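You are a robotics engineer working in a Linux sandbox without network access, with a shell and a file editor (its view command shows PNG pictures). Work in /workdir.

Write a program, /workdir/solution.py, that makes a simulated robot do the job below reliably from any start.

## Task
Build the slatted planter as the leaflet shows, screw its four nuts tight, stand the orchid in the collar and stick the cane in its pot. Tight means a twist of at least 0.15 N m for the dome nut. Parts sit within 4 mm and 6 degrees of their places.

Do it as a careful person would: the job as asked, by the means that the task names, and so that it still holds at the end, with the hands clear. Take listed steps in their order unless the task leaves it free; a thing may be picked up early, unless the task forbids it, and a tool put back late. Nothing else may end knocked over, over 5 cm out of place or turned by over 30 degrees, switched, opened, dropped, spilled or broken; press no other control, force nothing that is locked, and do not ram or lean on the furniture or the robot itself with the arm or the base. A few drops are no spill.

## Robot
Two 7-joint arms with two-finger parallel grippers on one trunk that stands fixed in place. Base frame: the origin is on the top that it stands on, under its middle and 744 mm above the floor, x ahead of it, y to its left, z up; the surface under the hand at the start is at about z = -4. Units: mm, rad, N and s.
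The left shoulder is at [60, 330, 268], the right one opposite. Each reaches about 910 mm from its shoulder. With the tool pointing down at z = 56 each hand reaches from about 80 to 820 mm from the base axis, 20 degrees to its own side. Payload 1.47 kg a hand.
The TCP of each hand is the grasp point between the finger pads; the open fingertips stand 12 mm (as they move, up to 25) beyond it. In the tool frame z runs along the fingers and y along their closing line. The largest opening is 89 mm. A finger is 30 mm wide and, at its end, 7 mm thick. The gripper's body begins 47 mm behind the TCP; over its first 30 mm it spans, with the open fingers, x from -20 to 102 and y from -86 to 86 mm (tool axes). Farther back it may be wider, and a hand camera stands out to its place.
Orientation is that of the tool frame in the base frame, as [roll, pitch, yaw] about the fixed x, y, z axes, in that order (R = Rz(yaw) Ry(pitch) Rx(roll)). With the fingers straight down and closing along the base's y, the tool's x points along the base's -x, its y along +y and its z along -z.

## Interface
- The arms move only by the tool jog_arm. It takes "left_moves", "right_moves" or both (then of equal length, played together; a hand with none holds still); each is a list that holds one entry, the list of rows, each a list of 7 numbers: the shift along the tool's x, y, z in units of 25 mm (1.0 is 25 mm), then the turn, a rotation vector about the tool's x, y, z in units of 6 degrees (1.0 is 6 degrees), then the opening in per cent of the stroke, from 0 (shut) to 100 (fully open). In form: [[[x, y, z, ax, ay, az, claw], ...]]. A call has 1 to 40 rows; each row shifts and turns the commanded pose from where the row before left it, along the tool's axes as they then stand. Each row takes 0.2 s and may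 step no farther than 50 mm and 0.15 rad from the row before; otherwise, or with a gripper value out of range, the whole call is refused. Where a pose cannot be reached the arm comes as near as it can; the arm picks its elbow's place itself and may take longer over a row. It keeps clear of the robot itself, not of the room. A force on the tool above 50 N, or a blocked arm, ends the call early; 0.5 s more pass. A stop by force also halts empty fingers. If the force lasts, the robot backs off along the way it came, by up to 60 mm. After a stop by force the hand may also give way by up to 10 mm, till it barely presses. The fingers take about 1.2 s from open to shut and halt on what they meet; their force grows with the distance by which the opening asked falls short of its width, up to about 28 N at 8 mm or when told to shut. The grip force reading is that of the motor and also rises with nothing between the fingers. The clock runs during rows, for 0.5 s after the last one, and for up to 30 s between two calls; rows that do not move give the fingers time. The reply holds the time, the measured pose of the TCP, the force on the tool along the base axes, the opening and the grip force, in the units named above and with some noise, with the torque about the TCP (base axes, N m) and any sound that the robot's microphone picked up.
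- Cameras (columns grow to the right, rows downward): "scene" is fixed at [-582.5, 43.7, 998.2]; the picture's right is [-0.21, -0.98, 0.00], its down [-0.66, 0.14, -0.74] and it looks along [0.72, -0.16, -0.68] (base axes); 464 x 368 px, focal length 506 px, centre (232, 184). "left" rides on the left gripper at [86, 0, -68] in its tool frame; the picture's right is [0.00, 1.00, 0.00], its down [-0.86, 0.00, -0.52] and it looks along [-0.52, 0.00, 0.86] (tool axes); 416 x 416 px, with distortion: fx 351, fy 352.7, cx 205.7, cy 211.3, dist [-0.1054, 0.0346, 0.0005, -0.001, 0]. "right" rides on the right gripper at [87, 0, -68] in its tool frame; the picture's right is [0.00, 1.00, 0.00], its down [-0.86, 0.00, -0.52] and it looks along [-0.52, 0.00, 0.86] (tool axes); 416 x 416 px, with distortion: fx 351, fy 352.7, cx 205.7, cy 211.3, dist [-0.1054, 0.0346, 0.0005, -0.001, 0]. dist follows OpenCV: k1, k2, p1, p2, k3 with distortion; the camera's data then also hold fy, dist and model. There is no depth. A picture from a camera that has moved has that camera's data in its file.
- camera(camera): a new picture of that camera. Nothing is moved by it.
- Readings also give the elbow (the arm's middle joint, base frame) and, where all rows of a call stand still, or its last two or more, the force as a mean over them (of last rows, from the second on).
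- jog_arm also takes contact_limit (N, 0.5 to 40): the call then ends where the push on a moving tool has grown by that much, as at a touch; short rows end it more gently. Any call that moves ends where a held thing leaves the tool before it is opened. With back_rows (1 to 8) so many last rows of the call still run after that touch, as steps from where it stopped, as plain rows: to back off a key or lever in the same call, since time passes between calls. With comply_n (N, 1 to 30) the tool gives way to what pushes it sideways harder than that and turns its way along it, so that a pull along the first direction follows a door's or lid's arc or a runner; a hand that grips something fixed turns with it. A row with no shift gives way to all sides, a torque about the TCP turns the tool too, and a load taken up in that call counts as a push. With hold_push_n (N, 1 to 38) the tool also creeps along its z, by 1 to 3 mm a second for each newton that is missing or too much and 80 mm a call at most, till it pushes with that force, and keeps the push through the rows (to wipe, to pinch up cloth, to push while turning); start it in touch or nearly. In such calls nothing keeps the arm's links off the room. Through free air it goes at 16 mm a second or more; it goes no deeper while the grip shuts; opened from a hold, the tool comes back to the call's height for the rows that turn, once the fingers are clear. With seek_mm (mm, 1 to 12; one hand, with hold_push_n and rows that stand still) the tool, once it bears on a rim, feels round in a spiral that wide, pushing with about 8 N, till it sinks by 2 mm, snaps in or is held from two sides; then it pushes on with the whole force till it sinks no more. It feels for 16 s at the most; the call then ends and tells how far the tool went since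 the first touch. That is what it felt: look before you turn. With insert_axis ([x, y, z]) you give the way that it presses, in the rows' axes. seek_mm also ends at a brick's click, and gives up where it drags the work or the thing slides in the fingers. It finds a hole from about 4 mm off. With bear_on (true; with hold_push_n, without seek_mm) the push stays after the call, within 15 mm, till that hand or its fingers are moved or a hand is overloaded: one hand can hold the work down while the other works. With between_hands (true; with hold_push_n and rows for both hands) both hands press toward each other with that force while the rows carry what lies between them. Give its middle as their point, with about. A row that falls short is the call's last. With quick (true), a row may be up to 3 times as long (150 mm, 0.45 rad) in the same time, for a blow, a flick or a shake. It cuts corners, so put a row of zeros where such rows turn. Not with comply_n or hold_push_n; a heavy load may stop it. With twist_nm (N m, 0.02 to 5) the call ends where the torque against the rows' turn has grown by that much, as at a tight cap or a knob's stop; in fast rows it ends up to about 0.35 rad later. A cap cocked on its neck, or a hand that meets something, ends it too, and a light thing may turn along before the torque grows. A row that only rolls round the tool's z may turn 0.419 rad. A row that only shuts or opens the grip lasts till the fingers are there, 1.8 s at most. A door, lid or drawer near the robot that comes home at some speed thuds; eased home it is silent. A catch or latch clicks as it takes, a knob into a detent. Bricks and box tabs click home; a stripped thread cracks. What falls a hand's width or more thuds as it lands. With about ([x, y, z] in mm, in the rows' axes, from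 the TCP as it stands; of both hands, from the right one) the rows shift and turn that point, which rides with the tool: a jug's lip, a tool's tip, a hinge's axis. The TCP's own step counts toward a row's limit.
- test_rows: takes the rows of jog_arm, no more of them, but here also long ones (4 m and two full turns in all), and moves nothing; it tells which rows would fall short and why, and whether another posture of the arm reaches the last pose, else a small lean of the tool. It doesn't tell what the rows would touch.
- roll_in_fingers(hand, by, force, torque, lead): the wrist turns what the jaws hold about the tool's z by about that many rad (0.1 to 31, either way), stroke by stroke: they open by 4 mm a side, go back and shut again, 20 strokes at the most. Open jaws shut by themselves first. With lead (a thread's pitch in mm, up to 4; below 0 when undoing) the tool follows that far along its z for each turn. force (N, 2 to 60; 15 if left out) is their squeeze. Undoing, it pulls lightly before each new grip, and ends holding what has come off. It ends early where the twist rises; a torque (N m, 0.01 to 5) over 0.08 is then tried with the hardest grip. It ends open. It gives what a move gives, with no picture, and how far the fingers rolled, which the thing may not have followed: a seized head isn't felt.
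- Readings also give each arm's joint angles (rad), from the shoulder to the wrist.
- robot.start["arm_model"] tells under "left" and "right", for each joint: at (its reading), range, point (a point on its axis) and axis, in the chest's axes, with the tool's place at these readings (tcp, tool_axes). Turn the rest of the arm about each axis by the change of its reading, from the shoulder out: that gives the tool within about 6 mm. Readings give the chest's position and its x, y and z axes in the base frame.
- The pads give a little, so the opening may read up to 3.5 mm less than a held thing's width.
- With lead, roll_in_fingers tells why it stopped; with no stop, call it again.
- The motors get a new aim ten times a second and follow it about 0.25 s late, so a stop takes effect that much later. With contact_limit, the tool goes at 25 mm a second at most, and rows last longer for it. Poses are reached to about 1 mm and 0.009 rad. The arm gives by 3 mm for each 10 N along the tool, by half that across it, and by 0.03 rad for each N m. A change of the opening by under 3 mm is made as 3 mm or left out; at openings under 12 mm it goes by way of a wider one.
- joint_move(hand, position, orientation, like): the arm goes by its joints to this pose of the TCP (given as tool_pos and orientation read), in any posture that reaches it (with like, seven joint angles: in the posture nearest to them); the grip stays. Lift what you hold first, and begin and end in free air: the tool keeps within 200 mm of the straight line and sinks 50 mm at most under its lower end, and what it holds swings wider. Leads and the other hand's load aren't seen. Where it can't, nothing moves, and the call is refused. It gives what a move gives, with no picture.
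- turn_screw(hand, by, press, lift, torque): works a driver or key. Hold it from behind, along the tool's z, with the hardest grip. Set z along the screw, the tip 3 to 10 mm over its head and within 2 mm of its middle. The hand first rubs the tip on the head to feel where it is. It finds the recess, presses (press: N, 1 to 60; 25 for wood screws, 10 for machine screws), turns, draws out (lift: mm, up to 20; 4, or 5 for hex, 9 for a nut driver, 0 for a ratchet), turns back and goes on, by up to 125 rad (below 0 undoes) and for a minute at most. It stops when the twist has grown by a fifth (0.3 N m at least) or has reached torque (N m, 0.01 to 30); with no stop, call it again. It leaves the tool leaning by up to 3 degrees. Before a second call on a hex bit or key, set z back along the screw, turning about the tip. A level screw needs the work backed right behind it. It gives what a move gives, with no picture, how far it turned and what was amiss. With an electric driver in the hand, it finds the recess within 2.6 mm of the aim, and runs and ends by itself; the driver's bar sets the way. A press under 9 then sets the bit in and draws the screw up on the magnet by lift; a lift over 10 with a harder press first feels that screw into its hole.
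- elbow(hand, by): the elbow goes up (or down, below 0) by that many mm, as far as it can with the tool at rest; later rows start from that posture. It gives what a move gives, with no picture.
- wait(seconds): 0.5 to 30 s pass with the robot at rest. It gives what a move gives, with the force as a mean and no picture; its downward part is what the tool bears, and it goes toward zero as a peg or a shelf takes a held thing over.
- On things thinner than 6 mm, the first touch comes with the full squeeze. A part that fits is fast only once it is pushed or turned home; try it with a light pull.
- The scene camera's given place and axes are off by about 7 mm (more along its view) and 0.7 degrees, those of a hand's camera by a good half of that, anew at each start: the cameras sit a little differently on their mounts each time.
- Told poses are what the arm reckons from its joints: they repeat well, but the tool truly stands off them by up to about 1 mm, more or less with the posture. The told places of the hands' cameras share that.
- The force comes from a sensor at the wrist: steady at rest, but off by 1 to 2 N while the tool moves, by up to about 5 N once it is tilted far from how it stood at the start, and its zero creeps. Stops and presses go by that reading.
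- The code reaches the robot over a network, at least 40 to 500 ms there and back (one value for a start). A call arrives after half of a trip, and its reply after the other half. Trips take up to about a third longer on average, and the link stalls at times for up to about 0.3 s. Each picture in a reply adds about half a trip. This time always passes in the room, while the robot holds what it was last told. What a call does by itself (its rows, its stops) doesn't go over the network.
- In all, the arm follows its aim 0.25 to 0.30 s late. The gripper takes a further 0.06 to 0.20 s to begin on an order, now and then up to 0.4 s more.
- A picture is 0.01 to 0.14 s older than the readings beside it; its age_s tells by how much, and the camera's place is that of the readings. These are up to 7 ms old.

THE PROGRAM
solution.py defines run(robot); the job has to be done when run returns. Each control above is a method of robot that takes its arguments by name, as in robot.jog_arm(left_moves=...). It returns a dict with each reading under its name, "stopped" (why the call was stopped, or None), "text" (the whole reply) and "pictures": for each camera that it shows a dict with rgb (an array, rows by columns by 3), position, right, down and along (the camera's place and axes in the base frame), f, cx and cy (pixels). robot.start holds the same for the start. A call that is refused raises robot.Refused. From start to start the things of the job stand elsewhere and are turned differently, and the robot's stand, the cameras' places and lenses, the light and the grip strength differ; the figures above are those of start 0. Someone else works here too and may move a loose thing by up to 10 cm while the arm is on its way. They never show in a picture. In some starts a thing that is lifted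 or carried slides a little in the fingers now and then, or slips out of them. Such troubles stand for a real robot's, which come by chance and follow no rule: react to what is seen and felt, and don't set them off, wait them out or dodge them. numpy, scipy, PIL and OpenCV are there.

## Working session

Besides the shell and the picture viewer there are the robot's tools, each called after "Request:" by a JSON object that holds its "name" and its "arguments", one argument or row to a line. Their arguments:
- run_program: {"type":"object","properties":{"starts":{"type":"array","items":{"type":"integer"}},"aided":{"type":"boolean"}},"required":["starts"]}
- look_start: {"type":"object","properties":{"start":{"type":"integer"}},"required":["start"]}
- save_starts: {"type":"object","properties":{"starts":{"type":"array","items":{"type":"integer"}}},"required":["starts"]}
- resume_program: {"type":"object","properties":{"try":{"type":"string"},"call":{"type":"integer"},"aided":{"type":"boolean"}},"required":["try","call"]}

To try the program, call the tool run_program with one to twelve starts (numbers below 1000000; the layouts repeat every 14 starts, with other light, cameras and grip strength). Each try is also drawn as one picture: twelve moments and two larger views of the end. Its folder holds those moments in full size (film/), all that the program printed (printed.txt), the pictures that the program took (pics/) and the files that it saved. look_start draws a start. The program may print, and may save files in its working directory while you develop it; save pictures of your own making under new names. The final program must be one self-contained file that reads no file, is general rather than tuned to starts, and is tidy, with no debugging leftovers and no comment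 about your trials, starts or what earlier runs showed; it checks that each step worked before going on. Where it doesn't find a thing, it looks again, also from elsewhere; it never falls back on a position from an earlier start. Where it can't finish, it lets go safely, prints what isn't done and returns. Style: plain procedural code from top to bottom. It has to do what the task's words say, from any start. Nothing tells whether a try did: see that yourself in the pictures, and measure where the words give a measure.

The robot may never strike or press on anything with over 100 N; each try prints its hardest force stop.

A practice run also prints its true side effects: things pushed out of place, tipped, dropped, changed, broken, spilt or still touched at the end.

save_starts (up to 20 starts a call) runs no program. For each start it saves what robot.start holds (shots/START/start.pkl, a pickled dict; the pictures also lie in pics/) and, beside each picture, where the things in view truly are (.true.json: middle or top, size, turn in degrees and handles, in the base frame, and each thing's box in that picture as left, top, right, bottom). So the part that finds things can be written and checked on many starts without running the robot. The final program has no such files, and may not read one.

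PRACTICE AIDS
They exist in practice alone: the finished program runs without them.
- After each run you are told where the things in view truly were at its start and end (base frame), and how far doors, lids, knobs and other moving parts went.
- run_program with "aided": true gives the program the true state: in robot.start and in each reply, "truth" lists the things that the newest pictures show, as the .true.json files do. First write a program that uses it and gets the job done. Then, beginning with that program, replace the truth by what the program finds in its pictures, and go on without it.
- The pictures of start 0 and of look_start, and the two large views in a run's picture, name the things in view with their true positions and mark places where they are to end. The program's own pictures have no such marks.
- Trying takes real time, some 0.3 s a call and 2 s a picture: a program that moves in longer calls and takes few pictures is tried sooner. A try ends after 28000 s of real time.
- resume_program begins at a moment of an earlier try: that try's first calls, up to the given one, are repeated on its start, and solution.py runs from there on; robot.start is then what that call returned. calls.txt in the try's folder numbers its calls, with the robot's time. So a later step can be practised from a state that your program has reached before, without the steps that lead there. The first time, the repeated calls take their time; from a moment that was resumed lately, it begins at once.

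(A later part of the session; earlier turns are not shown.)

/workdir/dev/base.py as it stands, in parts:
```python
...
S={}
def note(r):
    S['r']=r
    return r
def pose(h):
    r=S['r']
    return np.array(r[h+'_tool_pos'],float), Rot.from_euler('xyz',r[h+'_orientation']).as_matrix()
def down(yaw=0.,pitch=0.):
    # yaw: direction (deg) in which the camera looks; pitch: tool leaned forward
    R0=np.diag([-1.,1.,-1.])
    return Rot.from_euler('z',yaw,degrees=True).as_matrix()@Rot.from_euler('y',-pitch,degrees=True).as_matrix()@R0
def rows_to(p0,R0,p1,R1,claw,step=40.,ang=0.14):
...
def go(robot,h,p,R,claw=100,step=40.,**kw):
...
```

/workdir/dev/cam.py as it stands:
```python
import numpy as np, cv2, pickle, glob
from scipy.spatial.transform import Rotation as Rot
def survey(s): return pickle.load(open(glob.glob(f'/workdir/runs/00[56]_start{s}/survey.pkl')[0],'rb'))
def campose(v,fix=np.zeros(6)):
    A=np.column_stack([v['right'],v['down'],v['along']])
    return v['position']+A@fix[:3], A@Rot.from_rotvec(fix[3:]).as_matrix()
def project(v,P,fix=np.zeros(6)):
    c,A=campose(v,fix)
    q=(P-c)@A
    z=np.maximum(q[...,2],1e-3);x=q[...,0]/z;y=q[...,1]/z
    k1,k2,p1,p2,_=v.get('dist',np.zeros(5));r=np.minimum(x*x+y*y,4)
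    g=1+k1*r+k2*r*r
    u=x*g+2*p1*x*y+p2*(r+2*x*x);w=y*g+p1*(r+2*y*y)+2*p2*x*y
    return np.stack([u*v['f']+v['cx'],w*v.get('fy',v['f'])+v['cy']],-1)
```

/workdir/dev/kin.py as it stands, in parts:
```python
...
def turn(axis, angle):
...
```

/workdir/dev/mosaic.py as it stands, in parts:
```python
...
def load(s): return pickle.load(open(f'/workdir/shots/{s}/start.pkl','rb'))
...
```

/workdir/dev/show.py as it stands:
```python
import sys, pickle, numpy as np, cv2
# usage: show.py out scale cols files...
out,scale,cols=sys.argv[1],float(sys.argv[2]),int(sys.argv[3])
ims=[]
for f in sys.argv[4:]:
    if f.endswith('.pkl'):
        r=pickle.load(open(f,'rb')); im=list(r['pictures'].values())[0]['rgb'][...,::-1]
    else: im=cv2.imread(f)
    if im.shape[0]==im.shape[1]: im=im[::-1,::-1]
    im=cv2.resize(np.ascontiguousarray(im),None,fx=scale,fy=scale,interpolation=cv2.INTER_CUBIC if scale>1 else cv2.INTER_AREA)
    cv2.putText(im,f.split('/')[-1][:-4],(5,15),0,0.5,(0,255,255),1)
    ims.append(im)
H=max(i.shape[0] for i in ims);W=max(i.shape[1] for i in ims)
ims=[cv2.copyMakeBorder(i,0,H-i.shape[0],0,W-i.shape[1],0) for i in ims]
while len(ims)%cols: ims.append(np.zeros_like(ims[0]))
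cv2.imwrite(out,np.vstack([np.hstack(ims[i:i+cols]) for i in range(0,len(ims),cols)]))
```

View /workdir/dev/v.png

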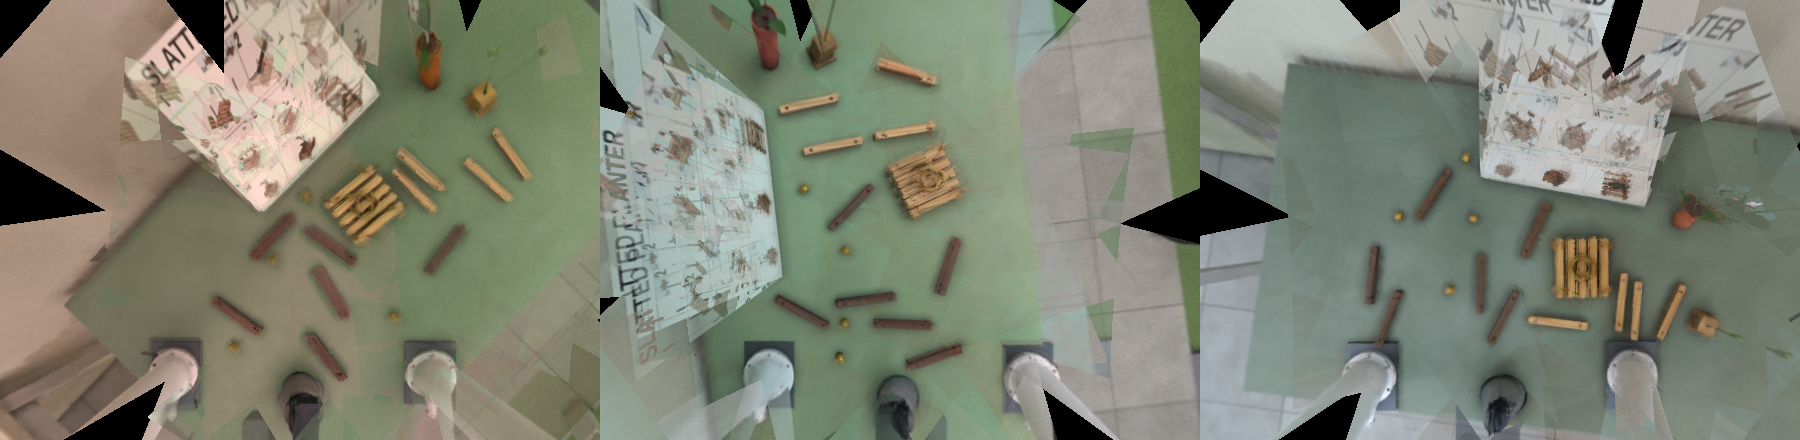

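View /workdir/dev/v2.png

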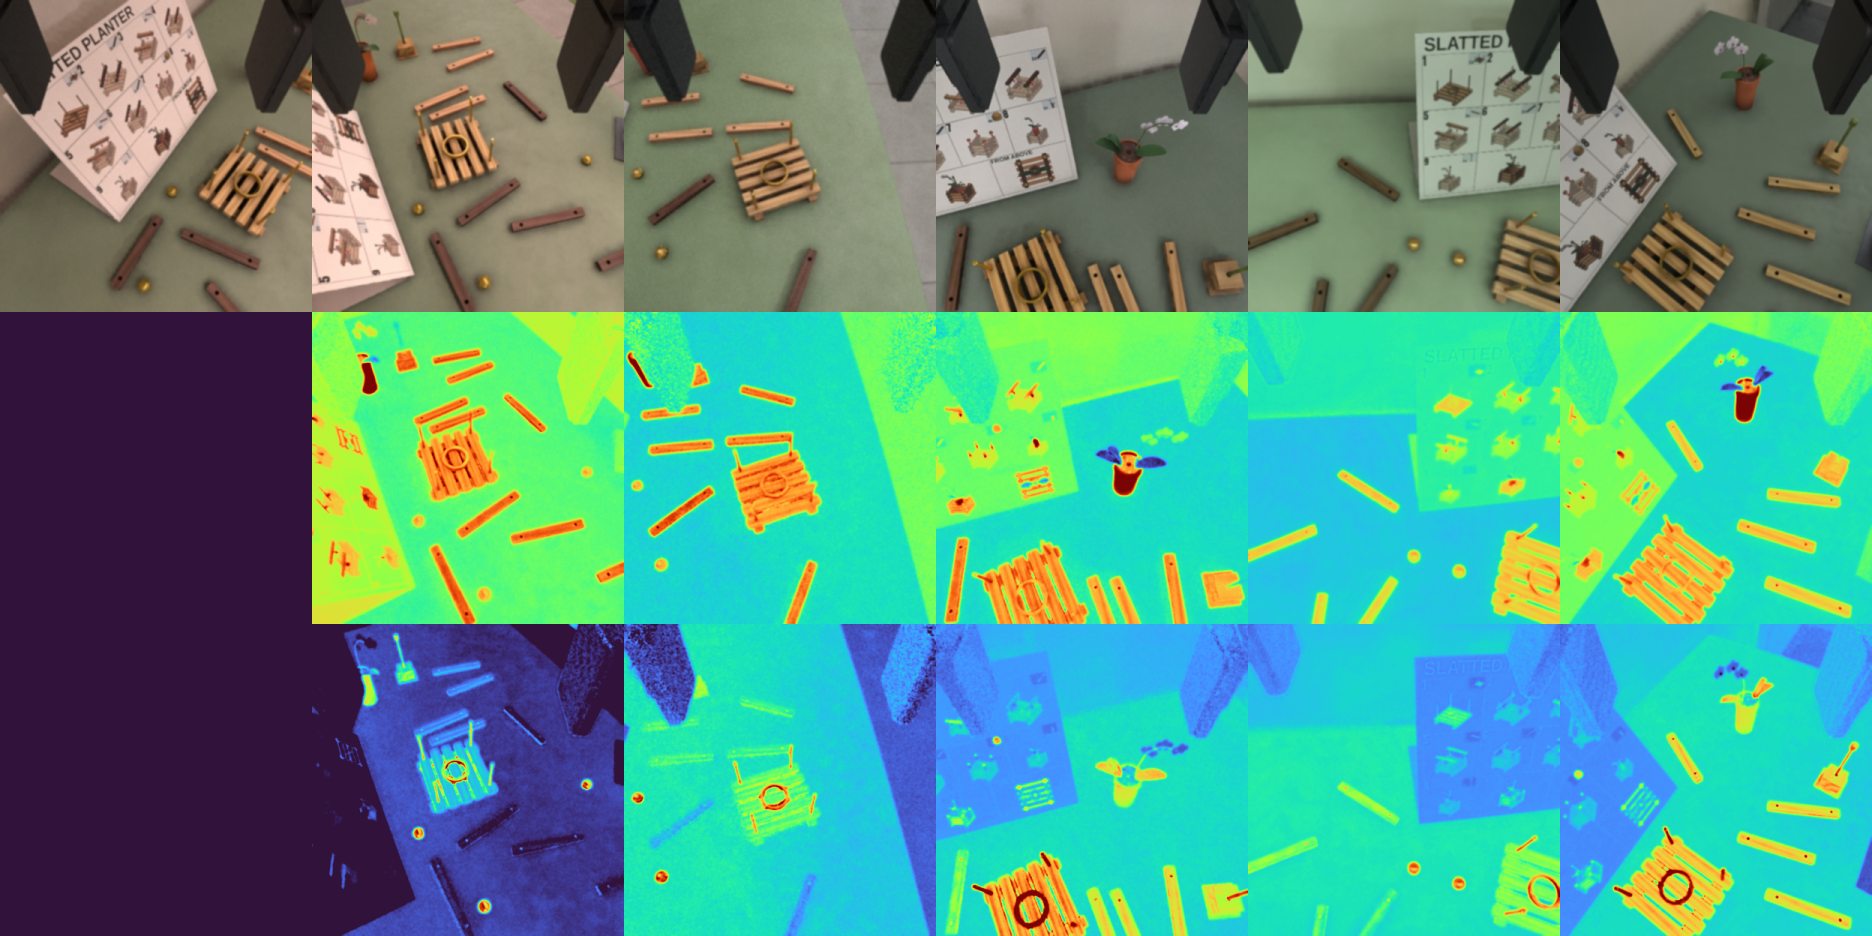

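```bash
cd /workdir
cat > dev/fit0.py <<'EOF'
from cam import *
from kin import turn
from scipy.optimize import least_squares
np.set_printoptions(precision=2,suppress=True,linewidth=200)
def loadv(f):
    r=pickle.load(open(f,'rb')); return dict(list(r['pictures'].values())[0])
def feat(v):
    if 'F' not in v:
        im=cv2.GaussianBlur(v['rgb'].astype('f4'),(0,0),0.7)
        r,g,b=np.moveaxis(np.sqrt(im+4),-1,0)
        v['F']=np.dstack([(r+g+b)/3,2.0*(r-g),1.0*(g-b)])
    return v['F']
def seg(a,b,step=4):
    a,b=np.array(a,float),np.array(b,float);n=max(1,int(np.linalg.norm(b-a)/step))
    t=(np.arange(n)+.5)/n
    return a+t[:,None]*(b-a),np.tile((b-a)/np.linalg.norm(b-a),(n,1))
def segn(a,b,n):
    a,b=np.array(a,float),np.array(b,float)
    t=(np.arange(n)+.5)/n
    return a+t[:,None]*(b-a),np.tile((b-a)/np.linalg.norm(b-a),(n,1))
def ring(c,r,n):
    a=np.arange(n)*2*np.pi/n
    return np.array(c)+r*np.c_[np.cos(a),np.sin(a),0*a],np.c_[-np.sin(a),np.cos(a),0*a]
def box_outline(c,h,eye,ns):
    c,h=np.array(c,float),np.array(h,float);out=[]
    for k in range(3):
        i,j=(k+1)%3,(k+2)%3
        for si in(-1,1):
            for sj in(-1,1):
                if (si*(eye[i]-c[i])>h[i])!=(sj*(eye[j]-c[j])>h[j]):
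                    a=c.copy();a[i]+=si*h[i];a[j]+=sj*h[j];b=a.copy();a[k]-=h[k]-1.5;b[k]+=h[k]-1.5
                    out.append(segn(a,b,ns[k]))
    return out
def sides(c,r0,z0,r1,z1,eye,n):
    d=eye[:2]-np.array(c);L=np.hypot(*d);out=[]
    re=r0+(r1-r0)*(eye[2]-z0)/(z1-z0)
    for s in(-1,1):
        a=np.arctan2(d[1],d[0])+s*np.arccos(np.clip(re/L,-1,1));e=np.array([np.cos(a),np.sin(a)])
        out.append(segn([*(c+r0*e),z0],[*(c+r1*e),z1],n))
    return out
def hidden(P,eye,boxes):
    D=eye-P;D=np.where(abs(D)<1e-6,1e-6,D);hid=np.zeros(len(P),bool)
    for c,h in boxes:
        c=np.array(c);h=np.array(h)-.3
        t0=(c-h-P)/D;t1=(c+h-P)/D
        lo=np.minimum(t0,t1).max(1);hi=np.maximum(t0,t1).min(1)
        hid|=(lo<hi)&(hi>0)&(lo<1)
    return hid
def search(v,u,n,span):
    s=np.arange(-span-1,span+1.01,.25);t=np.c_[-n[:,1],n[:,0]]
    prof=0
    for k in(-1.2,0,1.2):
        q=(u[:,None]+s[None,:,None]*n[:,None]+k*t[:,None]).astype('f4')
        prof=prof+cv2.remap(feat(v),q[...,0],q[...,1],cv2.INTER_CUBIC,borderMode=cv2.BORDER_REPLICATE)/3
    g=np.linalg.norm(prof[:,4:]-prof[:,:-4],axis=2);s=s[2:-2]
    pk=(g[:,1:-1]>=g[:,2:])&(g[:,1:-1]>=g[:,:-2])
    sc=g[:,1:-1]*pk*np.exp(-.5*(s[1:-1]/span*1.5)**2)
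    i=sc.argmax(1)+1;r=np.arange(len(u))
    a,b,c=g[r,i-1],g[r,i],g[r,i+1]
    off=s[i]+.25*np.clip(.5*(a-c)/(a-2*b+c-1e-9),-.5,.5)
    return off,np.clip(sc.max(1)/.5,0,1)
def fit(views,model,x0,sig,spans,draw=None,zoom=2):
    # x[:6] camera fix ; model(x,eye)->P,T,vis
    x=np.array(x0,float);x0=x.copy();sig=np.array(sig,float)
    for span in spans:
        obs=[]
        for v in views:
            eye=campose(v,x[:6])[0]
            P,T,vis=model(x,eye,x)
            u=project(v,P,x[:6]);t=project(v,P+T*.5,x[:6])-u;t/=np.linalg.norm(t,axis=1)[:,None]+1e-9
            n=np.c_[t[:,1],-t[:,0]]
            off,w=search(v,u,n,span)
            w=w*vis*(u.min(1)>3)*(u.max(1)<412)*~((u[:,1]>275)&(abs(u[:,0]-206)>120))
            obs.append((v,eye,u+off[:,None]*n,n,w))
        xr=x.copy()
        def res(x):
            return np.concatenate([w*((project(v,model(x,eye,xr)[0],x[:6])-m)*n).sum(1) for v,eye,m,n,w in obs])
        for it in range(3):
            r=res(x);J=np.array([(res(x+e*1e-3*sig)-r)/1e-3 for e in np.eye(len(x))]).T
            W=1/(1+(r/(span*.25))**2)
            x=x-sig*np.linalg.solve(J.T@(J*W[:,None])+np.eye(len(x)),J.T@(W*r)+(x-x0)/sig)
    r=res(x);ww=np.concatenate([o[4] for o in obs])
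    print('n',(ww>.3).sum(),'mad',np.median(abs(r[ww>.3]/ww[ww>.3])))
    if draw:
        ims=[]
        for v,eye,m,n,w in obs:
            u=project(v,model(x,eye,xr)[0],x[:6])
            lo=np.clip(u[w>0].min(0)-10,0,415).astype(int);sz=int((u[w>0].max(0)-lo).max()+10)
            z=zoom/sz
            im=cv2.warpAffine(v['rgb'],np.array([[z,0,-lo[0]*z],[0,z,-lo[1]*z]]),(zoom,zoom),flags=cv2.INTER_CUBIC)
            for a,b,k in zip(u,m,w):
                if k>0:
                    A=tuple(((a-lo)*z).round().astype(int));B=tuple(((b-lo)*z).round().astype(int))
                    cv2.line(im,A,B,(255,0,0));cv2.circle(im,A,1,(0,255,255),-1)
            ims.append(im[::-1,::-1,::-1])
        cv2.imwrite(draw,np.hstack(ims[:3]))
    return x
def frame_model(x,eye,xr):
    R=turn(2,x[9]);o=x[6:9];e=(eye-xr[6:9])@turn(2,xr[9])
    rod,rr,pitch,ro,ri,ch,hw,hl,tip,rt=x[10:20]
    boxes=[((0,k*28,21),(74,9,7)) for k in range(-2,3)]+[((s*56,0,7),(9,74,7)) for s in(-1,1)]
    E=[]
    for k in range(-2,3):
        for P,T in box_outline((0,k*28,21),(74,9,7),e,(24,3,2)):
            E.append(((P-[0,k*28,0])*[hl/74,hw/9,1]+[0,k*pitch,0],T))
    for s in(-1,1):
        for P,T in box_outline((s*56,0,7),(9,74,7),e,(3,24,2)):
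            E.append(((P-[s*56,0,0])*[hw/9,hl/74,1]+[s*rod,0,0],T))
    for sx in(-1,1):
        for sy in(-1,1):
            E+=sides(np.array([sx*rod,sy*rod]),rr,32,rr,95,e,12)
            P,T=ring((sx*rod,sy*rod,tip),rt,12);P0,_=ring((0,0,0),1,12)
            k=P0[:,:2]@(np.array([sx*56,sy*56])-e[:2])>0;E.append((P[k],T[k]))
    P0,_=ring((0,0,0),1,40)
    for r,r0,s in((ro,27.5,1),(ri,24,-1)):
        P,T=ring((0,0,ch),r,40);k=s*((e-P0*r0)*P0).sum(1)<0;E.append((P[k],T[k]))
    P=np.vstack([a for a,b in E]);T=np.vstack([b for a,b in E])
    vis=None
    if x is xr:
        vis=~hidden(P,e,boxes)&((P[:,2]>29)|~hidden(P,e,[((0,0,34),(29,29,7))]))
    return P@R.T+o,T@R.T,vis
if __name__=='__main__':
    V=[loadv(f'../runs/003_start8/f{i}.pkl') for i in range(5)]
    x0=[0]*6+[467,-45,-4,np.radians(158)]+[56,3.2,28,27.5,24,40,9,74,105,2.5]
    sig=[4,4,4,.01,.01,.01,5,5,5,.05]+[1]*10
    x=fit(V,frame_model,x0,sig[:10]+[1e-3]*10,[7,5,3,2])
    x=fit(V,frame_model,x,sig,[3,2,1.5,1.5],'v.png',640)
    print(x[:3],np.degrees(x[3:6]),x[6:9],np.degrees(x[9]),x[10:])
    for v in V:
        y=fit([v],frame_model,x,[1e-4]*3+[1e-6]*3+sig[6:10]+[1e-4]*10,[2,1.5])
        print(y[6:9],np.degrees(y[9]))
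    np.save('fix8.npy',x[:6])
EOF
cd dev; time python3 fit0.py
```

```text
n 2174 mad 0.3811725588923349
n 2086 mad 0.20524030484865485
[1.39 3.57 4.38] [ 0.15 -0.09  0.04] [467.07 -45.53  -2.25] 157.88208538215545 [ 56.15   2.54  28.1   27.29  24.12  38.22   8.85  74.   106.36   2.47]
n 396 mad 0.20051787622442824
[466.94 -45.47  -2.2 ] 157.89734676030793
n 435 mad 0.19661818695111338
[467.24 -45.62  -2.31] 157.86318415900826
n 419 mad 0.20771749165959447
[466.98 -45.61  -2.43] 157.89275259236183
n 433 mad 0.2059542206636028
[466.98 -45.6   -2.39] 157.89822369613117
n 396 mad 0.1897188667157957
[467.29 -45.56  -2.06] 157.8710992271405
real	0m5.617s
user	0m8.131s
sys	0m0.071s
```

View /workdir/dev/v.png

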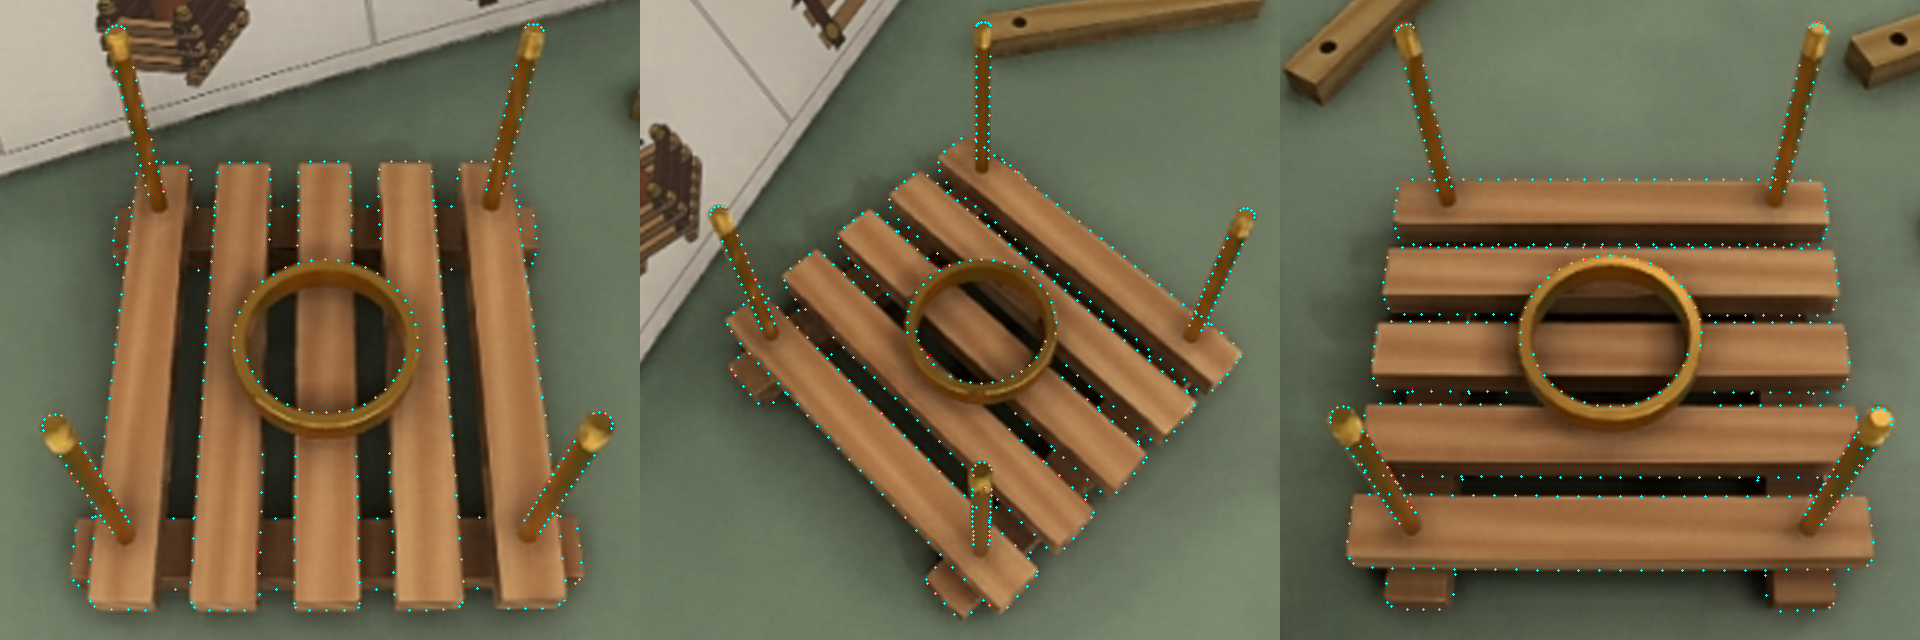

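```bash
cd /workdir
cat > dev/t2.py <<'EOF'
from fit0 import *
fix=np.load('fix8.npy'); fix[:3]+=2.1*np.array([0,-.517,.856])*np.array([1,1,1])
L=lambda *n:[loadv(f'../runs/003_start8/{i}.pkl') for i in n]
def pack(E,o,R=np.eye(3)):
    P=np.vstack([a for a,b in E]);T=np.vstack([b for a,b in E]);return P@R.T+o,T@R.T,np.ones(len(P),bool)
def half(c,r,n,e,near):
    P0,_=ring((0,0,0),1,n);P,T=ring(c,r,n);k=(P0@e/np.hypot(*e[:2]))*(1 if near else -1)>.3;return P[k],T[k]
def pot(x,eye,xr):
    e=eye-xr[6:9];r0,r1,z1,r2,z2,r3,zs,rh=x[9:17]
    E=sides(np.zeros(2),r0,0,r1,75,e,15)+[half((0,0,0),r0,30,e,1),ring((0,0,z2),r2,40),ring((0,0,z2),r3,40),half((0,0,z1),r2,30,e,1),ring((0,0,zs),rh,16),half((0,0,zs),r3,30,e,0)]
    return pack(E,x[6:9])
c=[1e-4]*3+[1e-6]*3
x=fit(L('o0','o1','o3'),pot,[*fix,512.5,-406.5,-4.4,21,25,80,27.5,92,24.5,88,5],c+[3,3,.01]+[2,2,4,2,4,2,4,1],[8,6,4,3,2,1.5],'a.png',500);print('pot',x[6:])
def nut(x,eye,xr):
    e=eye-xr[6:9];r0,z1=x[9:11]
    E=sides(np.zeros(2),r0,0,r0,9,e,6)+[half((0,0,0),r0,40,e,1),half((0,0,z1),r0,40,e,1)]
    return pack(E,x[6:9])
x=fit(L('n1','n2','n0'),nut,[*fix,325,-51,-4.4,11.5,11],c+[3,3,2,2,2],[8,6,4,3,2,1.5],'b.png',500);print('nut',x[6:])
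def cane(x,eye,xr):
    R=turn(2,x[9]);e=(eye-xr[6:9])@turn(2,xr[9]);b,zp,zt,rh,rc,rk,zk,bx,by,tx,ty=x[10:21]
    E=box_outline((0,0,zp/2),(30,30,zp/2),e,(10,10,1))[:0]+[ring((0,0,zt),rh,16)]
    for h,z in((30,zp),(b,zt)):
        for k in range(4):
            Q=turn(2,k*np.pi/2);E.append(segn(Q@[h,-h,z],Q@[h,h,z],10))
    def lean(E): return [(P+np.c_[bx+tx*P[:,2]/130,by+ty*P[:,2]/130,0*P[:,2]],T) for P,T in E]
    E+=lean(sides(np.zeros(2),rc,38,rc,112,e,20)+sides(np.zeros(2),rk,122,rk,130,e,6)+[half((0,0,zk),rk,20,e,1)])
    return pack(E,x[6:9],R)
x=fit(L('c1','c2','c0','o3'),cane,[*fix,322,-395,-4.4,np.radians(-84),22,4,34,4.5,3,7,120,0,0,4,-3],c+[3,3,.01,.03]+[1]*6+[3,2,2,5,5],[8,8,6,4,3,2,1.5],'c.png',500);print('cane',x[6:])
def slat(x,eye,xr):
    R=turn(2,x[9]);e=(eye-xr[6:9])@turn(2,xr[9]);d,r=x[10:12]
    E=box_outline((0,0,7),(74,9,7),e,(24,3,2))+[ring((s*d,0,14),r,16) for s in(-1,1)]
    return pack(E,x[6:9],R)
x=fit(L('c1','o3','c0'),slat,[*fix,343,-514,-4.4,np.radians(13),56,3.5],c+[3,3,2,.03,1,1],[6,4,3,2,1.5]);print('slat',x[6:])
cv2.imwrite('v.png',np.vstack([cv2.imread(f) for f in('a.png','b.png','c.png')]))
EOF
cd dev; time python3 t2.py
```

```text
n 382 mad 0.3030126665162781
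pot [ 516.03 -405.44   -4.4    21.82   25.     78.95   27.51   99.35   24.16   87.29    1.99]
n 128 mad 0.2543853822559826
nut [324.78 -51.74  -3.41  11.21  10.13]
n 581 mad 0.28940276363209405
cane [ 320.89 -395.76   -4.4    -1.46   22.19    3.61   34.8     4.26    3.15    6.73  120.8    -0.25   -0.1     4.46    4.54]
n 266 mad 0.1574091418118228
slat [ 342.72 -514.66   -2.67    0.23   56.21    3.06]
real	0m2.425s
user	0m2.519s
sys	0m0.097s
```

View /workdir/dev/v.png

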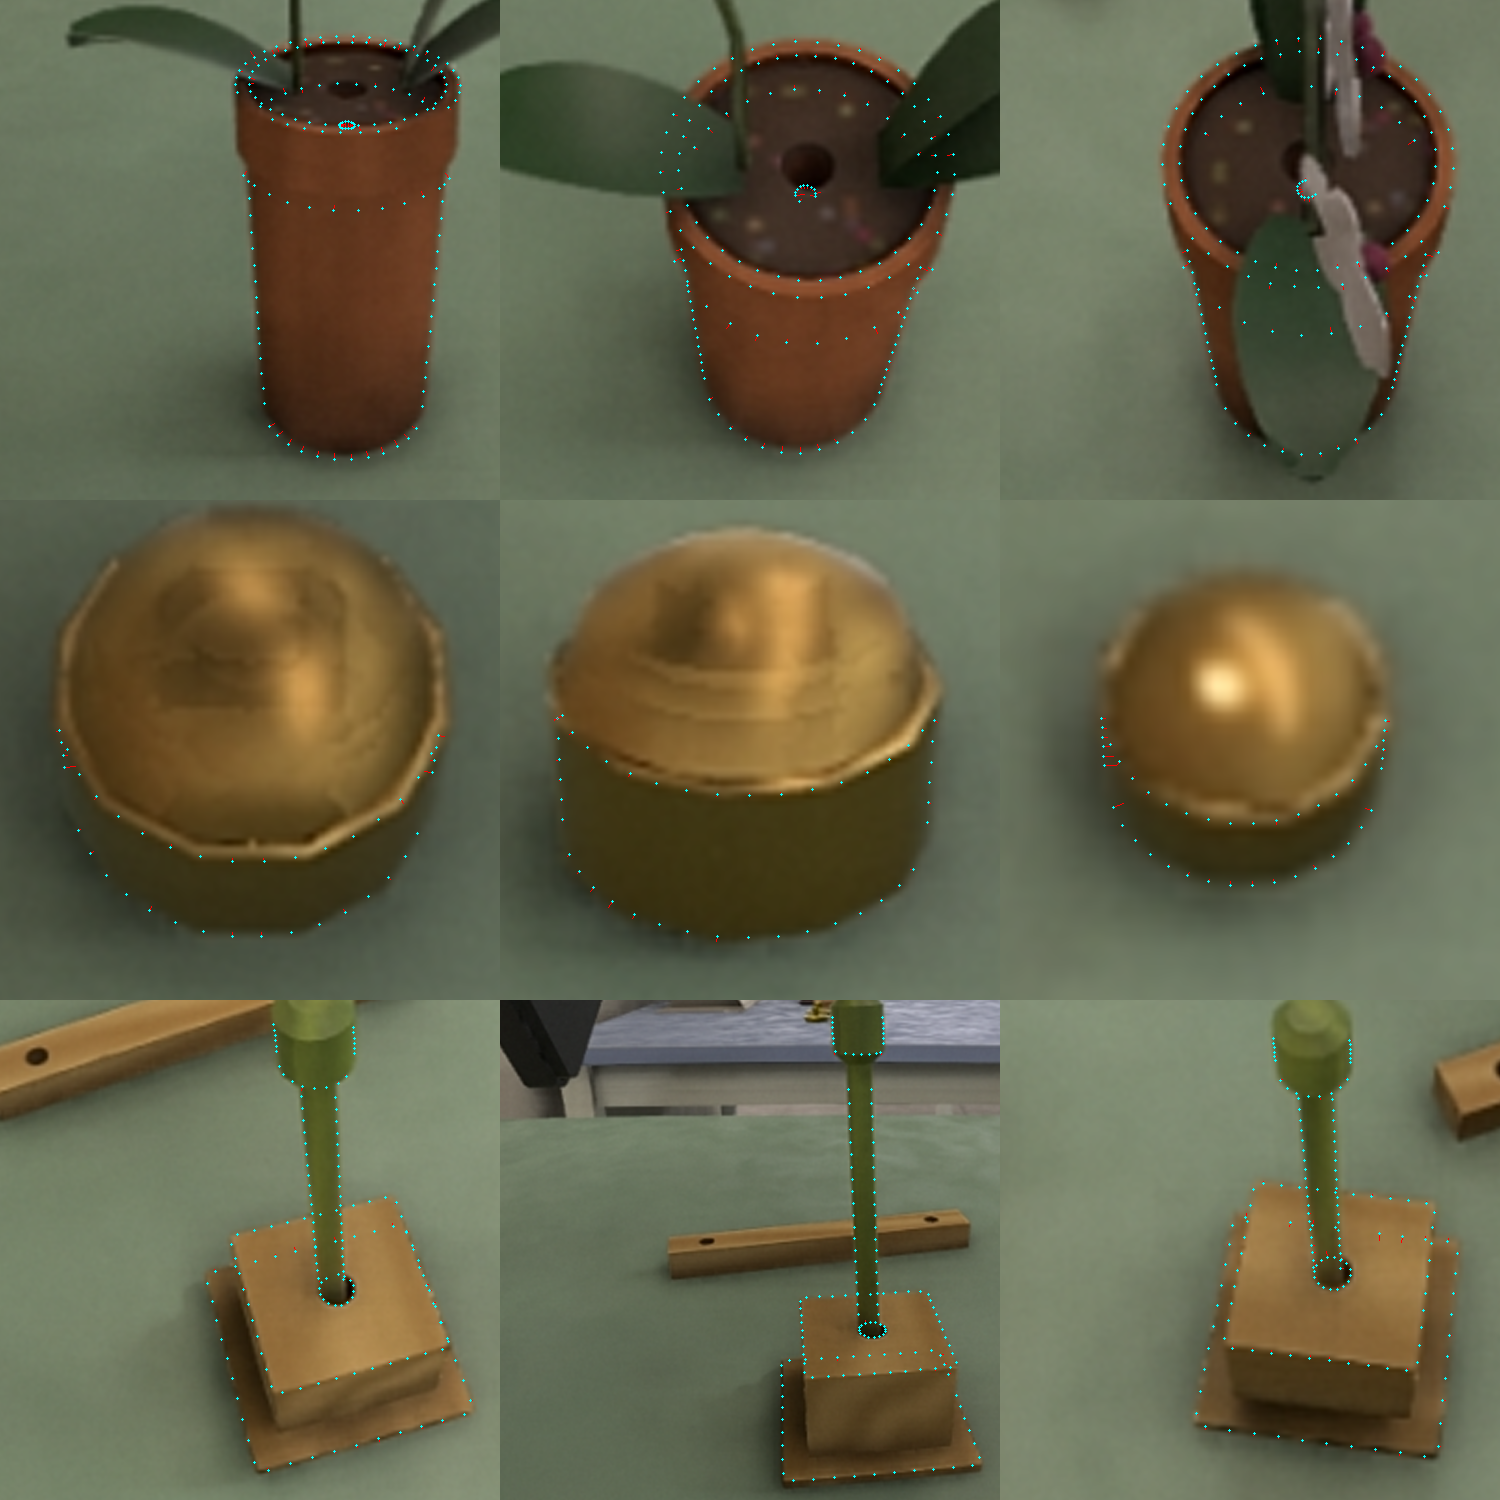

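```bash
cd /workdir
cat > dev/e4.py <<'EOF'
C={}
def mv(robot,h,p,R,claw,step=40.,extra=0,**kw):
    p0,R0=C.get(h) or pose(h)
    p=np.array(p,float)
    rows=rows_to(p0,R0,p,R,claw,step)+[[0,0,0,0,0,0,float(claw)]]*extra
    t=time.time()
    for i in range(0,len(rows),40):
        r=note(robot.jog_arm(**{h+'_moves':[rows[i:i+40]]},**kw))
        if r['stopped']: break
    C[h]=pose(h) if r['stopped'] or 'hold_push_n' in kw else (p,R)
    q,Q=pose(h)
    print('mv',np.round(p,1),'err',np.round(q-p,1),np.round(Rot.from_matrix(R.T@Q).as_rotvec(),3),'F',r[h+'_ft_force'],'M',r[h+'_moment'],'w',r[h+'_width'],r[h+'_finger_force'],r['stopped'] or '',other(r),'t',r['time_s'])
    return r
def other(r): return {k:v for k,v in r.items() if not k.startswith(('left','right_','right joints','chest')) and k not in('text','stopped','time_s','truth','pictures')} or ''
def tr(name): print('   TRUTH',[(t['centre'],t['yaw'],t['tilt']) for t in S['r']['truth'] if name in t['name']])
def pic(robot,h,name):
    r=robot.camera(camera=h); r['read']={k:v for k,v in S['r'].items() if k not in('pictures','text')}
    pickle.dump(r,open(name+'.pkl','wb'))
EOF
cat > dev/e4r.py <<'EOF'
def run(robot):
    note(robot.start);h='right'
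    go(robot,'left',[300,400,380],down(-30))
    R=down(-178)
    mv(robot,h,[350,-200,150],R,20)
    mv(robot,h,[350,-200,30],R,20)
    mv(robot,h,[350,-200,10],R,20,step=1,contact_limit=4)
    mv(robot,h,C[h][0],C[h][1],20,extra=2)
    mv(robot,h,[350,-200,60],R,40)
    mv(robot,h,[247,-138,60],R,40)
    pic(robot,h,'a0')
    mv(robot,h,[247,-138,23.5],R,40,step=10)
    mv(robot,h,[247,-138,23.5],R,0)
    pic(robot,h,'a1')
    mv(robot,h,[247,-138,170],R,0)
    pic(robot,h,'a2')
    yaw=157.88+90;R=down(yaw-360);F=np.array([467.05,-45.55,0]);a=np.radians(157.88)
    c=F+56*np.array([np.cos(a),np.sin(a),0])
    mv(robot,h,c+[0,0,215],R,0);pic(robot,h,'a3')
    mv(robot,h,c+[0,0,160],R,0);pic(robot,h,'a4')
    mv(robot,h,c+[0,0,132],R,0);pic(robot,h,'a5')
    for d in [(0,0),(0,1),(0,2),(0,-1),(0,-2),(1,0),(2,0),(-1,0),(-2,0)]:
        o=R@[*d,0];print('OFFSET',d)
        mv(robot,h,c+o+[0,0,129],R,0)
        mv(robot,h,c+o+[0,0,112],R,0,step=1,contact_limit=3)
        if d==(0,0): pic(robot,h,'a6')
        mv(robot,h,c+o+[0,0,129],R,0,step=5);tr('frame')
    R=down(-178)
    mv(robot,h,[247,-138,170],R,0);mv(robot,h,[247,-138,24],R,0);mv(robot,h,[247,-138,24],R,40);mv(robot,h,[247,-138,260],R,0)
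    a=np.radians(-166);u=np.array([np.cos(a),np.sin(a),0]);v=np.array([-u[1],u[0],0]);O=np.array([516,-405.4,0]);R=down(-166)
    for uu,z in ((-55,205),(-22,185),(50,125),(-50,125)):
        print('SWEEP',uu,z)
        mv(robot,h,O+uu*u-70*v+[0,0,260],R,0)
        mv(robot,h,O+uu*u-70*v+[0,0,z],R,0)
        mv(robot,h,O+uu*u-0*v+[0,0,z],R,0,step=4,contact_limit=3);tr('potted');pic(robot,h,'s%d'%(uu+60))
        mv(robot,h,O+uu*u-70*v+[0,0,z],R,0,step=10);mv(robot,h,O+uu*u-70*v+[0,0,260],R,0);tr('potted')
    print(' '*2500)
EOF
cat dev/base.py dev/kin.py dev/e4.py dev/e4r.py > solution.py
```

```text
(no output)
```

Request:
{"name": "run_program", "arguments": {
  "starts": [8],
  "aided": true
}}

```text
start 8: the program ran to its end; ended at 131 s after 75 calls; force stops 0; side effects: none; picture: runs/007_start8/film.png
truly, at the start (base frame, mm): planter frame middle [467.0, -45.0, 48.0], turned 158.0 degrees; dark slat middle [190.0, 140.0, 3.0], turned -35.0 degrees; dark slat middle [372.0, 144.0, 3.0], turned -103.0 degrees; pale slat middle [247.0, -138.0, 3.0], turned -178.0 degrees; pale slat middle [475.0, -253.0, 3.0], turned 36.0 degrees; dark slat middle [236.0, -22.0, 3.0], turned -76.0 degrees; dark slat middle [256.0, 383.0, 3.0], turned 112.0 degrees; pale slat middle [343.0, -514.0, 3.0], turned 13.0 degrees; pale slat middle [207.0, -320.0, 3.0], turned -55.0 degrees; dark slat middle [557.0, 282.0, 3.0], turned 95.0 degrees; dark slat middle [449.0, 368.0, 3.0], turned -178.0 degrees; potted orchid middle [526.0, -403.0, 99.0], turned -166.0 degrees; orchid cane middle [324.0, -397.0, 65.0], turned -84.0 degrees; dome nut middle [309.0, 38.0, 5.0], turned 85.0 degrees; dome nut middle [325.0, -51.0, 5.0], turned 53.0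 degrees; dome nut middle [337.0, 422.0, 5.0], turned -101.0 degrees
truly, at the end (base frame, mm): planter frame middle [465.0, -48.0, 48.0], turned 158.0 degrees; dark slat middle [190.0, 140.0, 3.0], turned -35.0 degrees; dark slat middle [372.0, 144.0, 3.0], turned -103.0 degrees; pale slat middle [248.0, -138.0, 3.0], turned -178.0 degrees; pale slat middle [475.0, -253.0, 3.0], turned 36.0 degrees; dark slat middle [236.0, -22.0, 3.0], turned -76.0 degrees; dark slat middle [256.0, 383.0, 3.0], turned 112.0 degrees; pale slat middle [343.0, -514.0, 3.0], turned 13.0 degrees; pale slat middle [207.0, -320.0, 3.0], turned -55.0 degrees; dark slat middle [557.0, 282.0, 3.0], turned 95.0 degrees; dark slat middle [449.0, 368.0, 3.0], turned -178.0 degrees; potted orchid middle [535.0, -413.0, 99.0], turned -179.0 degrees; orchid cane middle [324.0, -397.0, 65.0], turned -84.0 degrees; dome nut middle [309.0, 38.0, 5.0], turned 85.0 degrees; dome nut middle [325.0, -51.0, 5.0], turned 53.0 degrees; dome nut middle [337.0, 422.0, 5.0], turned -101.0 degrees
```

```bash
cd /workdir; R=$(ls -d runs/* | tail -1); cut -c1-300 $R/printed.txt | grep -v -E "^mv.*(129\. |260\. )\]" ;  python3 dev/show.py dev/v.png 1 4 $R/a[023456].pkl $R/s5.pkl $R/s110.pkl
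```

```text
go left [300 400 380] err [-0.7  0.2 -0.6] [-0.002 -0.004 -0.   ] t 2.0 F [0.1, -0.2, -0.2]
mv [ 350. -200.  150.] err [ 0.4 -0.4 -0.8] [-0.001 -0.002 -0.   ] F [-0.2, 0.1, -0.2] M [-0.02, -0.04, 0.0] w 18.0 0.0   t 7.5
mv [ 350. -200.   30.] err [ 0.1  0.  -0.6] [-0.001 -0.003 -0.002] F [-0.3, 0.3, -0.5] M [-0.05, -0.03, 0.01] w 18.0 0.1   t 8.9
mv [ 350. -200.   10.] err [-0.1 -0.1 10.6] [-0.001 -0.002 -0.002] F [-0.2, -0.2, 0.4] M [0.03, -0.01, 0.0] w 18.0 0.1 stopped in row 11 (right hand): the force on the tool changed by as much as was asked; the commanded pose now lies on the row's line, as far along as the tool got {'stopped in row 1
mv [ 349.9 -200.1   20.6] err [0.1 0.  0. ] [0. 0. 0.] F [-0.1, -0.2, 0.2] M [0.03, 0.0, 0.0] w 18.4 0.1   t 13.2
mv [ 350. -200.   60.] err [ 0.3  0.1 -0.4] [-0.001  0.    -0.002] F [0.1, 0.0, -0.2] M [0.0, 0.01, -0.01] w 35.2 0.1   t 14.8
mv [ 247. -138.   60.] err [-0.9 -0.2 -0.3] [-0.004  0.005  0.002] F [0.2, 0.0, 0.1] M [0.0, 0.03, 0.0] w 35.2 0.0   t 16.4
mv [ 247.  -138.    23.5] err [ 0.2 -0.2 -0.4] [-0.002  0.002  0.002] F [0.0, 0.1, 0.1] M [0.0, 0.0, 0.02] w 35.2 0.0   t 18.5
mv [ 247.  -138.    23.5] err [ 0.1 -0.1 -0.2] [-0.002  0.002  0.002] F [-0.1, -0.1, 0.2] M [0.01, -0.02, 0.02] w 18.0 28.0   t 20.1
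mv [ 247. -138.  170.] err [-0.7  0.1 -0.8] [-0.002  0.002  0.002] F [0.2, 0.1, -0.6] M [-0.01, 0.03, 0.01] w 18.0 27.5   t 22.2
mv [415.2 -24.5 215. ] err [0.4 0.3 0.3] [0.001 0.002 0.004] F [0.1, 0.2, -0.3] M [-0.02, 0.01, 0.01] w 18.0 27.6   t 25.4
mv [415.2 -24.5 160. ] err [ 0.5 -0.2  0.1] [0.001 0.002 0.005] F [-0.2, 0.0, -0.3] M [-0.01, -0.03, 0.0] w 18.0 27.7   t 27.0
mv [415.2 -24.5 132. ] err [ 0.5  0.4 -0.3] [0.002 0.    0.007] F [0.1, 0.1, -0.6] M [-0.01, 0.01, 0.0] w 18.0 27.9   t 28.5
OFFSET (0, 0)
mv [415.2 -24.5 112. ] err [ 0.8 -0.3  0.3] [0.002 0.    0.005] F [0.1, 0.2, -0.2] M [-0.02, 0.02, 0.01] w 18.0 27.4   t 34.2
   TRUTH [([467.0, -45.0, 48.0], 158.0, 0)]
OFFSET (0, 1)
mv [416.1 -24.8 112. ] err [ 0.5 -0.2 -0.2] [0.002 0.    0.005] F [0.0, 0.1, -0.3] M [-0.01, 0.0, 0.0] w 18.0 27.5   t 41.5
   TRUTH [([468.0, -46.0, 48.0], 158.0, 0)]
OFFSET (0, 2)
mv [417.  -25.2 112. ] err [ 0.8 -0.1  8.8] [0.002 0.002 0.005] F [-0.3, 0.1, 0.0] M [0.03, -0.03, 0.02] w 18.0 27.7 stopped in row 11 (right hand): the force on the tool changed by as much as was asked; the commanded pose now lies on the row's line, as far along as the tool got {'stopped in row 11 
   TRUTH [([469.0, -46.0, 48.0], 158.0, 0)]
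OFFSET (0, -1)
mv [414.2 -24.1 112. ] err [ 0.1  0.2 17.2] [-0.008 -0.002 -0.003] F [-0.2, -0.1, -0.4] M [0.02, -0.04, 0.0] w 18.0 27.8 stopped in row 4 (right hand): the force on the tool changed by as much as was asked; the commanded pose now lies on the row's line, as far along as the tool got {'stopped in row 
   TRUTH [([467.0, -45.0, 48.0], 158.0, 0)]
OFFSET (0, -2)
mv [413.3 -23.7 112. ] err [-0.4 -0.3  8.7] [ 0.002 -0.002 -0.002] F [-0.2, 0.1, 0.6] M [-0.07, 0.01, 0.0] w 18.0 27.9 stopped in row 12 (right hand): the force on the tool changed by as much as was asked; the commanded pose now lies on the row's line, as far along as the tool got {'stopped in row 1
   TRUTH [([466.0, -44.0, 48.0], 158.0, 0)]
OFFSET (1, 0)
mv [415.5 -23.5 112. ] err [0.4 0.2 8.7] [0.002 0.    0.005] F [0.0, -0.4, 0.2] M [0.04, 0.02, 0.01] w 18.0 27.7 stopped in row 10 (right hand): the force on the tool changed by as much as was asked; the commanded pose now lies on the row's line, as far along as the tool got {'stopped in row 10 (rig
   TRUTH [([467.0, -45.0, 48.0], 158.0, 0)]
OFFSET (2, 0)
mv [415.9 -22.6 112. ] err [ 0.2 -0.2 16.6] [ 0.002 -0.    -0.004] F [0.0, -0.3, -0.4] M [0.04, 0.0, 0.0] w 18.0 27.7 stopped in row 4 (right hand): the force on the tool changed by as much as was asked; the commanded pose now lies on the row's line, as far along as the tool got {'stopped in row 4 (
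   TRUTH [([467.0, -44.0, 48.0], 158.0, 0)]
OFFSET (-1, 0)
mv [414.8 -25.4 112. ] err [-0.3  0.2 16.9] [ 0.002 -0.002  0.007] F [-0.2, 0.1, -0.3] M [-0.02, -0.04, 0.0] w 18.0 28.1 stopped in row 3 (right hand): the force on the tool changed by as much as was asked; the commanded pose now lies on the row's line, as far along as the tool got {'stopped in row 
   TRUTH [([466.0, -45.0, 48.0], 158.0, 0)]
OFFSET (-2, 0)
mv [414.4 -26.3 112. ] err [-0.5 -0.4  9. ] [ 0.002  0.007 -0.002] F [-0.3, 0.1, 0.6] M [-0.04, 0.0, 0.0] w 18.0 27.7 stopped in row 12 (right hand): the force on the tool changed by as much as was asked; the commanded pose now lies on the row's line, as far along as the tool got {'stopped in row 12
   TRUTH [([467.0, -46.0, 48.0], 158.0, 0)]
mv [ 247. -138.  170.] err [-0.4  0.  -0.4] [ 0.002 -0.    -0.001] F [0.0, 0.0, -0.4] M [-0.01, -0.01, -0.01] w 18.0 28.0   t 77.5
mv [ 247. -138.   24.] err [ 1.  -0.6  0.8] [-0.001  0.002 -0.005] F [-0.1, -0.1, 0.0] M [0.02, -0.02, 0.0] w 18.0 27.9   t 79.1
mv [ 247. -138.   24.] err [ 0.8 -0.8  0.8] [ 0.002  0.002 -0.005] F [-0.2, 0.0, 0.1] M [0.0, -0.03, 0.0] w 36.0 0.1   t 80.6
mv [ 247. -138.  260.] err [-0.2 -0.3  0.4] [-0.     0.005 -0.003] F [-0.3, 0.3, 0.2] M [-0.04, -0.04, 0.01] w 0.0 22.8   t 82.6
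SWEEP -55 205
mv [ 552.4 -324.2  205. ] err [0.1 1.1 2.3] [-0.004 -0.001  0.003] F [-0.1, -0.2, -0.1] M [0.02, -0.02, 0.0] w 0.0 22.5   t 88.0
mv [ 569.4 -392.1  205. ] err [ 0.7 -0.1  2.1] [-0.004 -0.001  0.003] F [-0.1, -0.2, 0.2] M [0.03, -0.03, 0.0] w 0.0 22.5   t 92.5
   TRUTH [([534.0, -407.0, 99.0], 171.0, 0)]
mv [ 552.4 -324.2  205. ] err [ 0.2 -0.   1.4] [-0.006  0.    -0.004] F [0.0, -0.3, -0.2] M [0.06, -0.01, 0.01] w 0.0 22.4   t 95.2
   TRUTH [([534.0, -407.0, 99.0], 171.0, 0)]
SWEEP -22 185
mv [ 520.4 -332.2  185. ] err [ 1.4 -0.3  2.4] [-0.005  0.    -0.004] F [0.1, -0.2, 0.1] M [0.03, -0.01, 0.0] w 0.0 22.5   t 98.6
mv [ 537.3 -400.1  185. ] err [ 0.8 -0.1  2.2] [-0.004  0.    -0.004] F [-0.1, 0.1, 0.3] M [0.0, -0.02, 0.0] w 0.0 22.8   t 103.2
   TRUTH [([538.0, -415.0, 99.0], 171.0, 5)]
mv [ 520.4 -332.2  185. ] err [ 0.5 -0.7  1.6] [-0.006  0.    -0.006] F [-0.1, -0.1, 0.0] M [0.02, -0.01, 0.01] w 0.0 22.5   t 105.8
   TRUTH [([534.0, -407.0, 99.0], 171.0, 0)]
SWEEP 50 125
mv [ 450.6 -349.6  125. ] err [ 0.8 -0.4  1.6] [-0.004 -0.002 -0.004] F [0.2, -0.1, -0.1] M [0.01, 0.02, 0.01] w 0.0 22.7   t 109.9
mv [ 467.5 -417.5  125. ] err [ 0.9 -0.8  1.6] [-0.004  0.    -0.005] F [0.0, -0.1, 0.1] M [0.02, 0.0, 0.01] w 0.0 22.2   t 114.3
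   TRUTH [([533.0, -417.0, 100.0], -157.0, 5)]
mv [ 450.6 -349.6  125. ] err [ 0.2 -0.4  1.3] [-0.005  0.    -0.004] F [0.3, -0.4, 0.2] M [0.07, 0.04, 0.0] w 0.0 21.9   t 117.0
   TRUTH [([528.0, -410.0, 99.0], -160.0, 0)]
SWEEP -50 125
mv [ 547.6 -325.4  125. ] err [ 0.2 -0.4  1.4] [-0.004  0.    -0.004] F [0.0, -0.4, -0.1] M [0.07, 0.0, 0.0] w 0.0 23.2   t 121.8
mv [ 564.5 -393.3  125. ] err [ 0.8 -0.7  2.2] [-0.004  0.    -0.004] F [-0.1, -0.1, -0.1] M [0.03, -0.01, 0.0] w 0.0 22.2   t 126.2
   TRUTH [([540.0, -434.0, 100.0], -178.0, 12)]
mv [ 547.6 -325.4  125. ] err [ 0.5 -1.1  1.3] [-0.006  0.    -0.005] F [0.2, -0.3, -0.1] M [0.04, 0.02, 0.0] w 0.0 22.6   t 128.9
   TRUTH [([535.0, -413.0, 99.0], -179.0, 0)]
                                                                                                                                                                                                                                                                                                            
```

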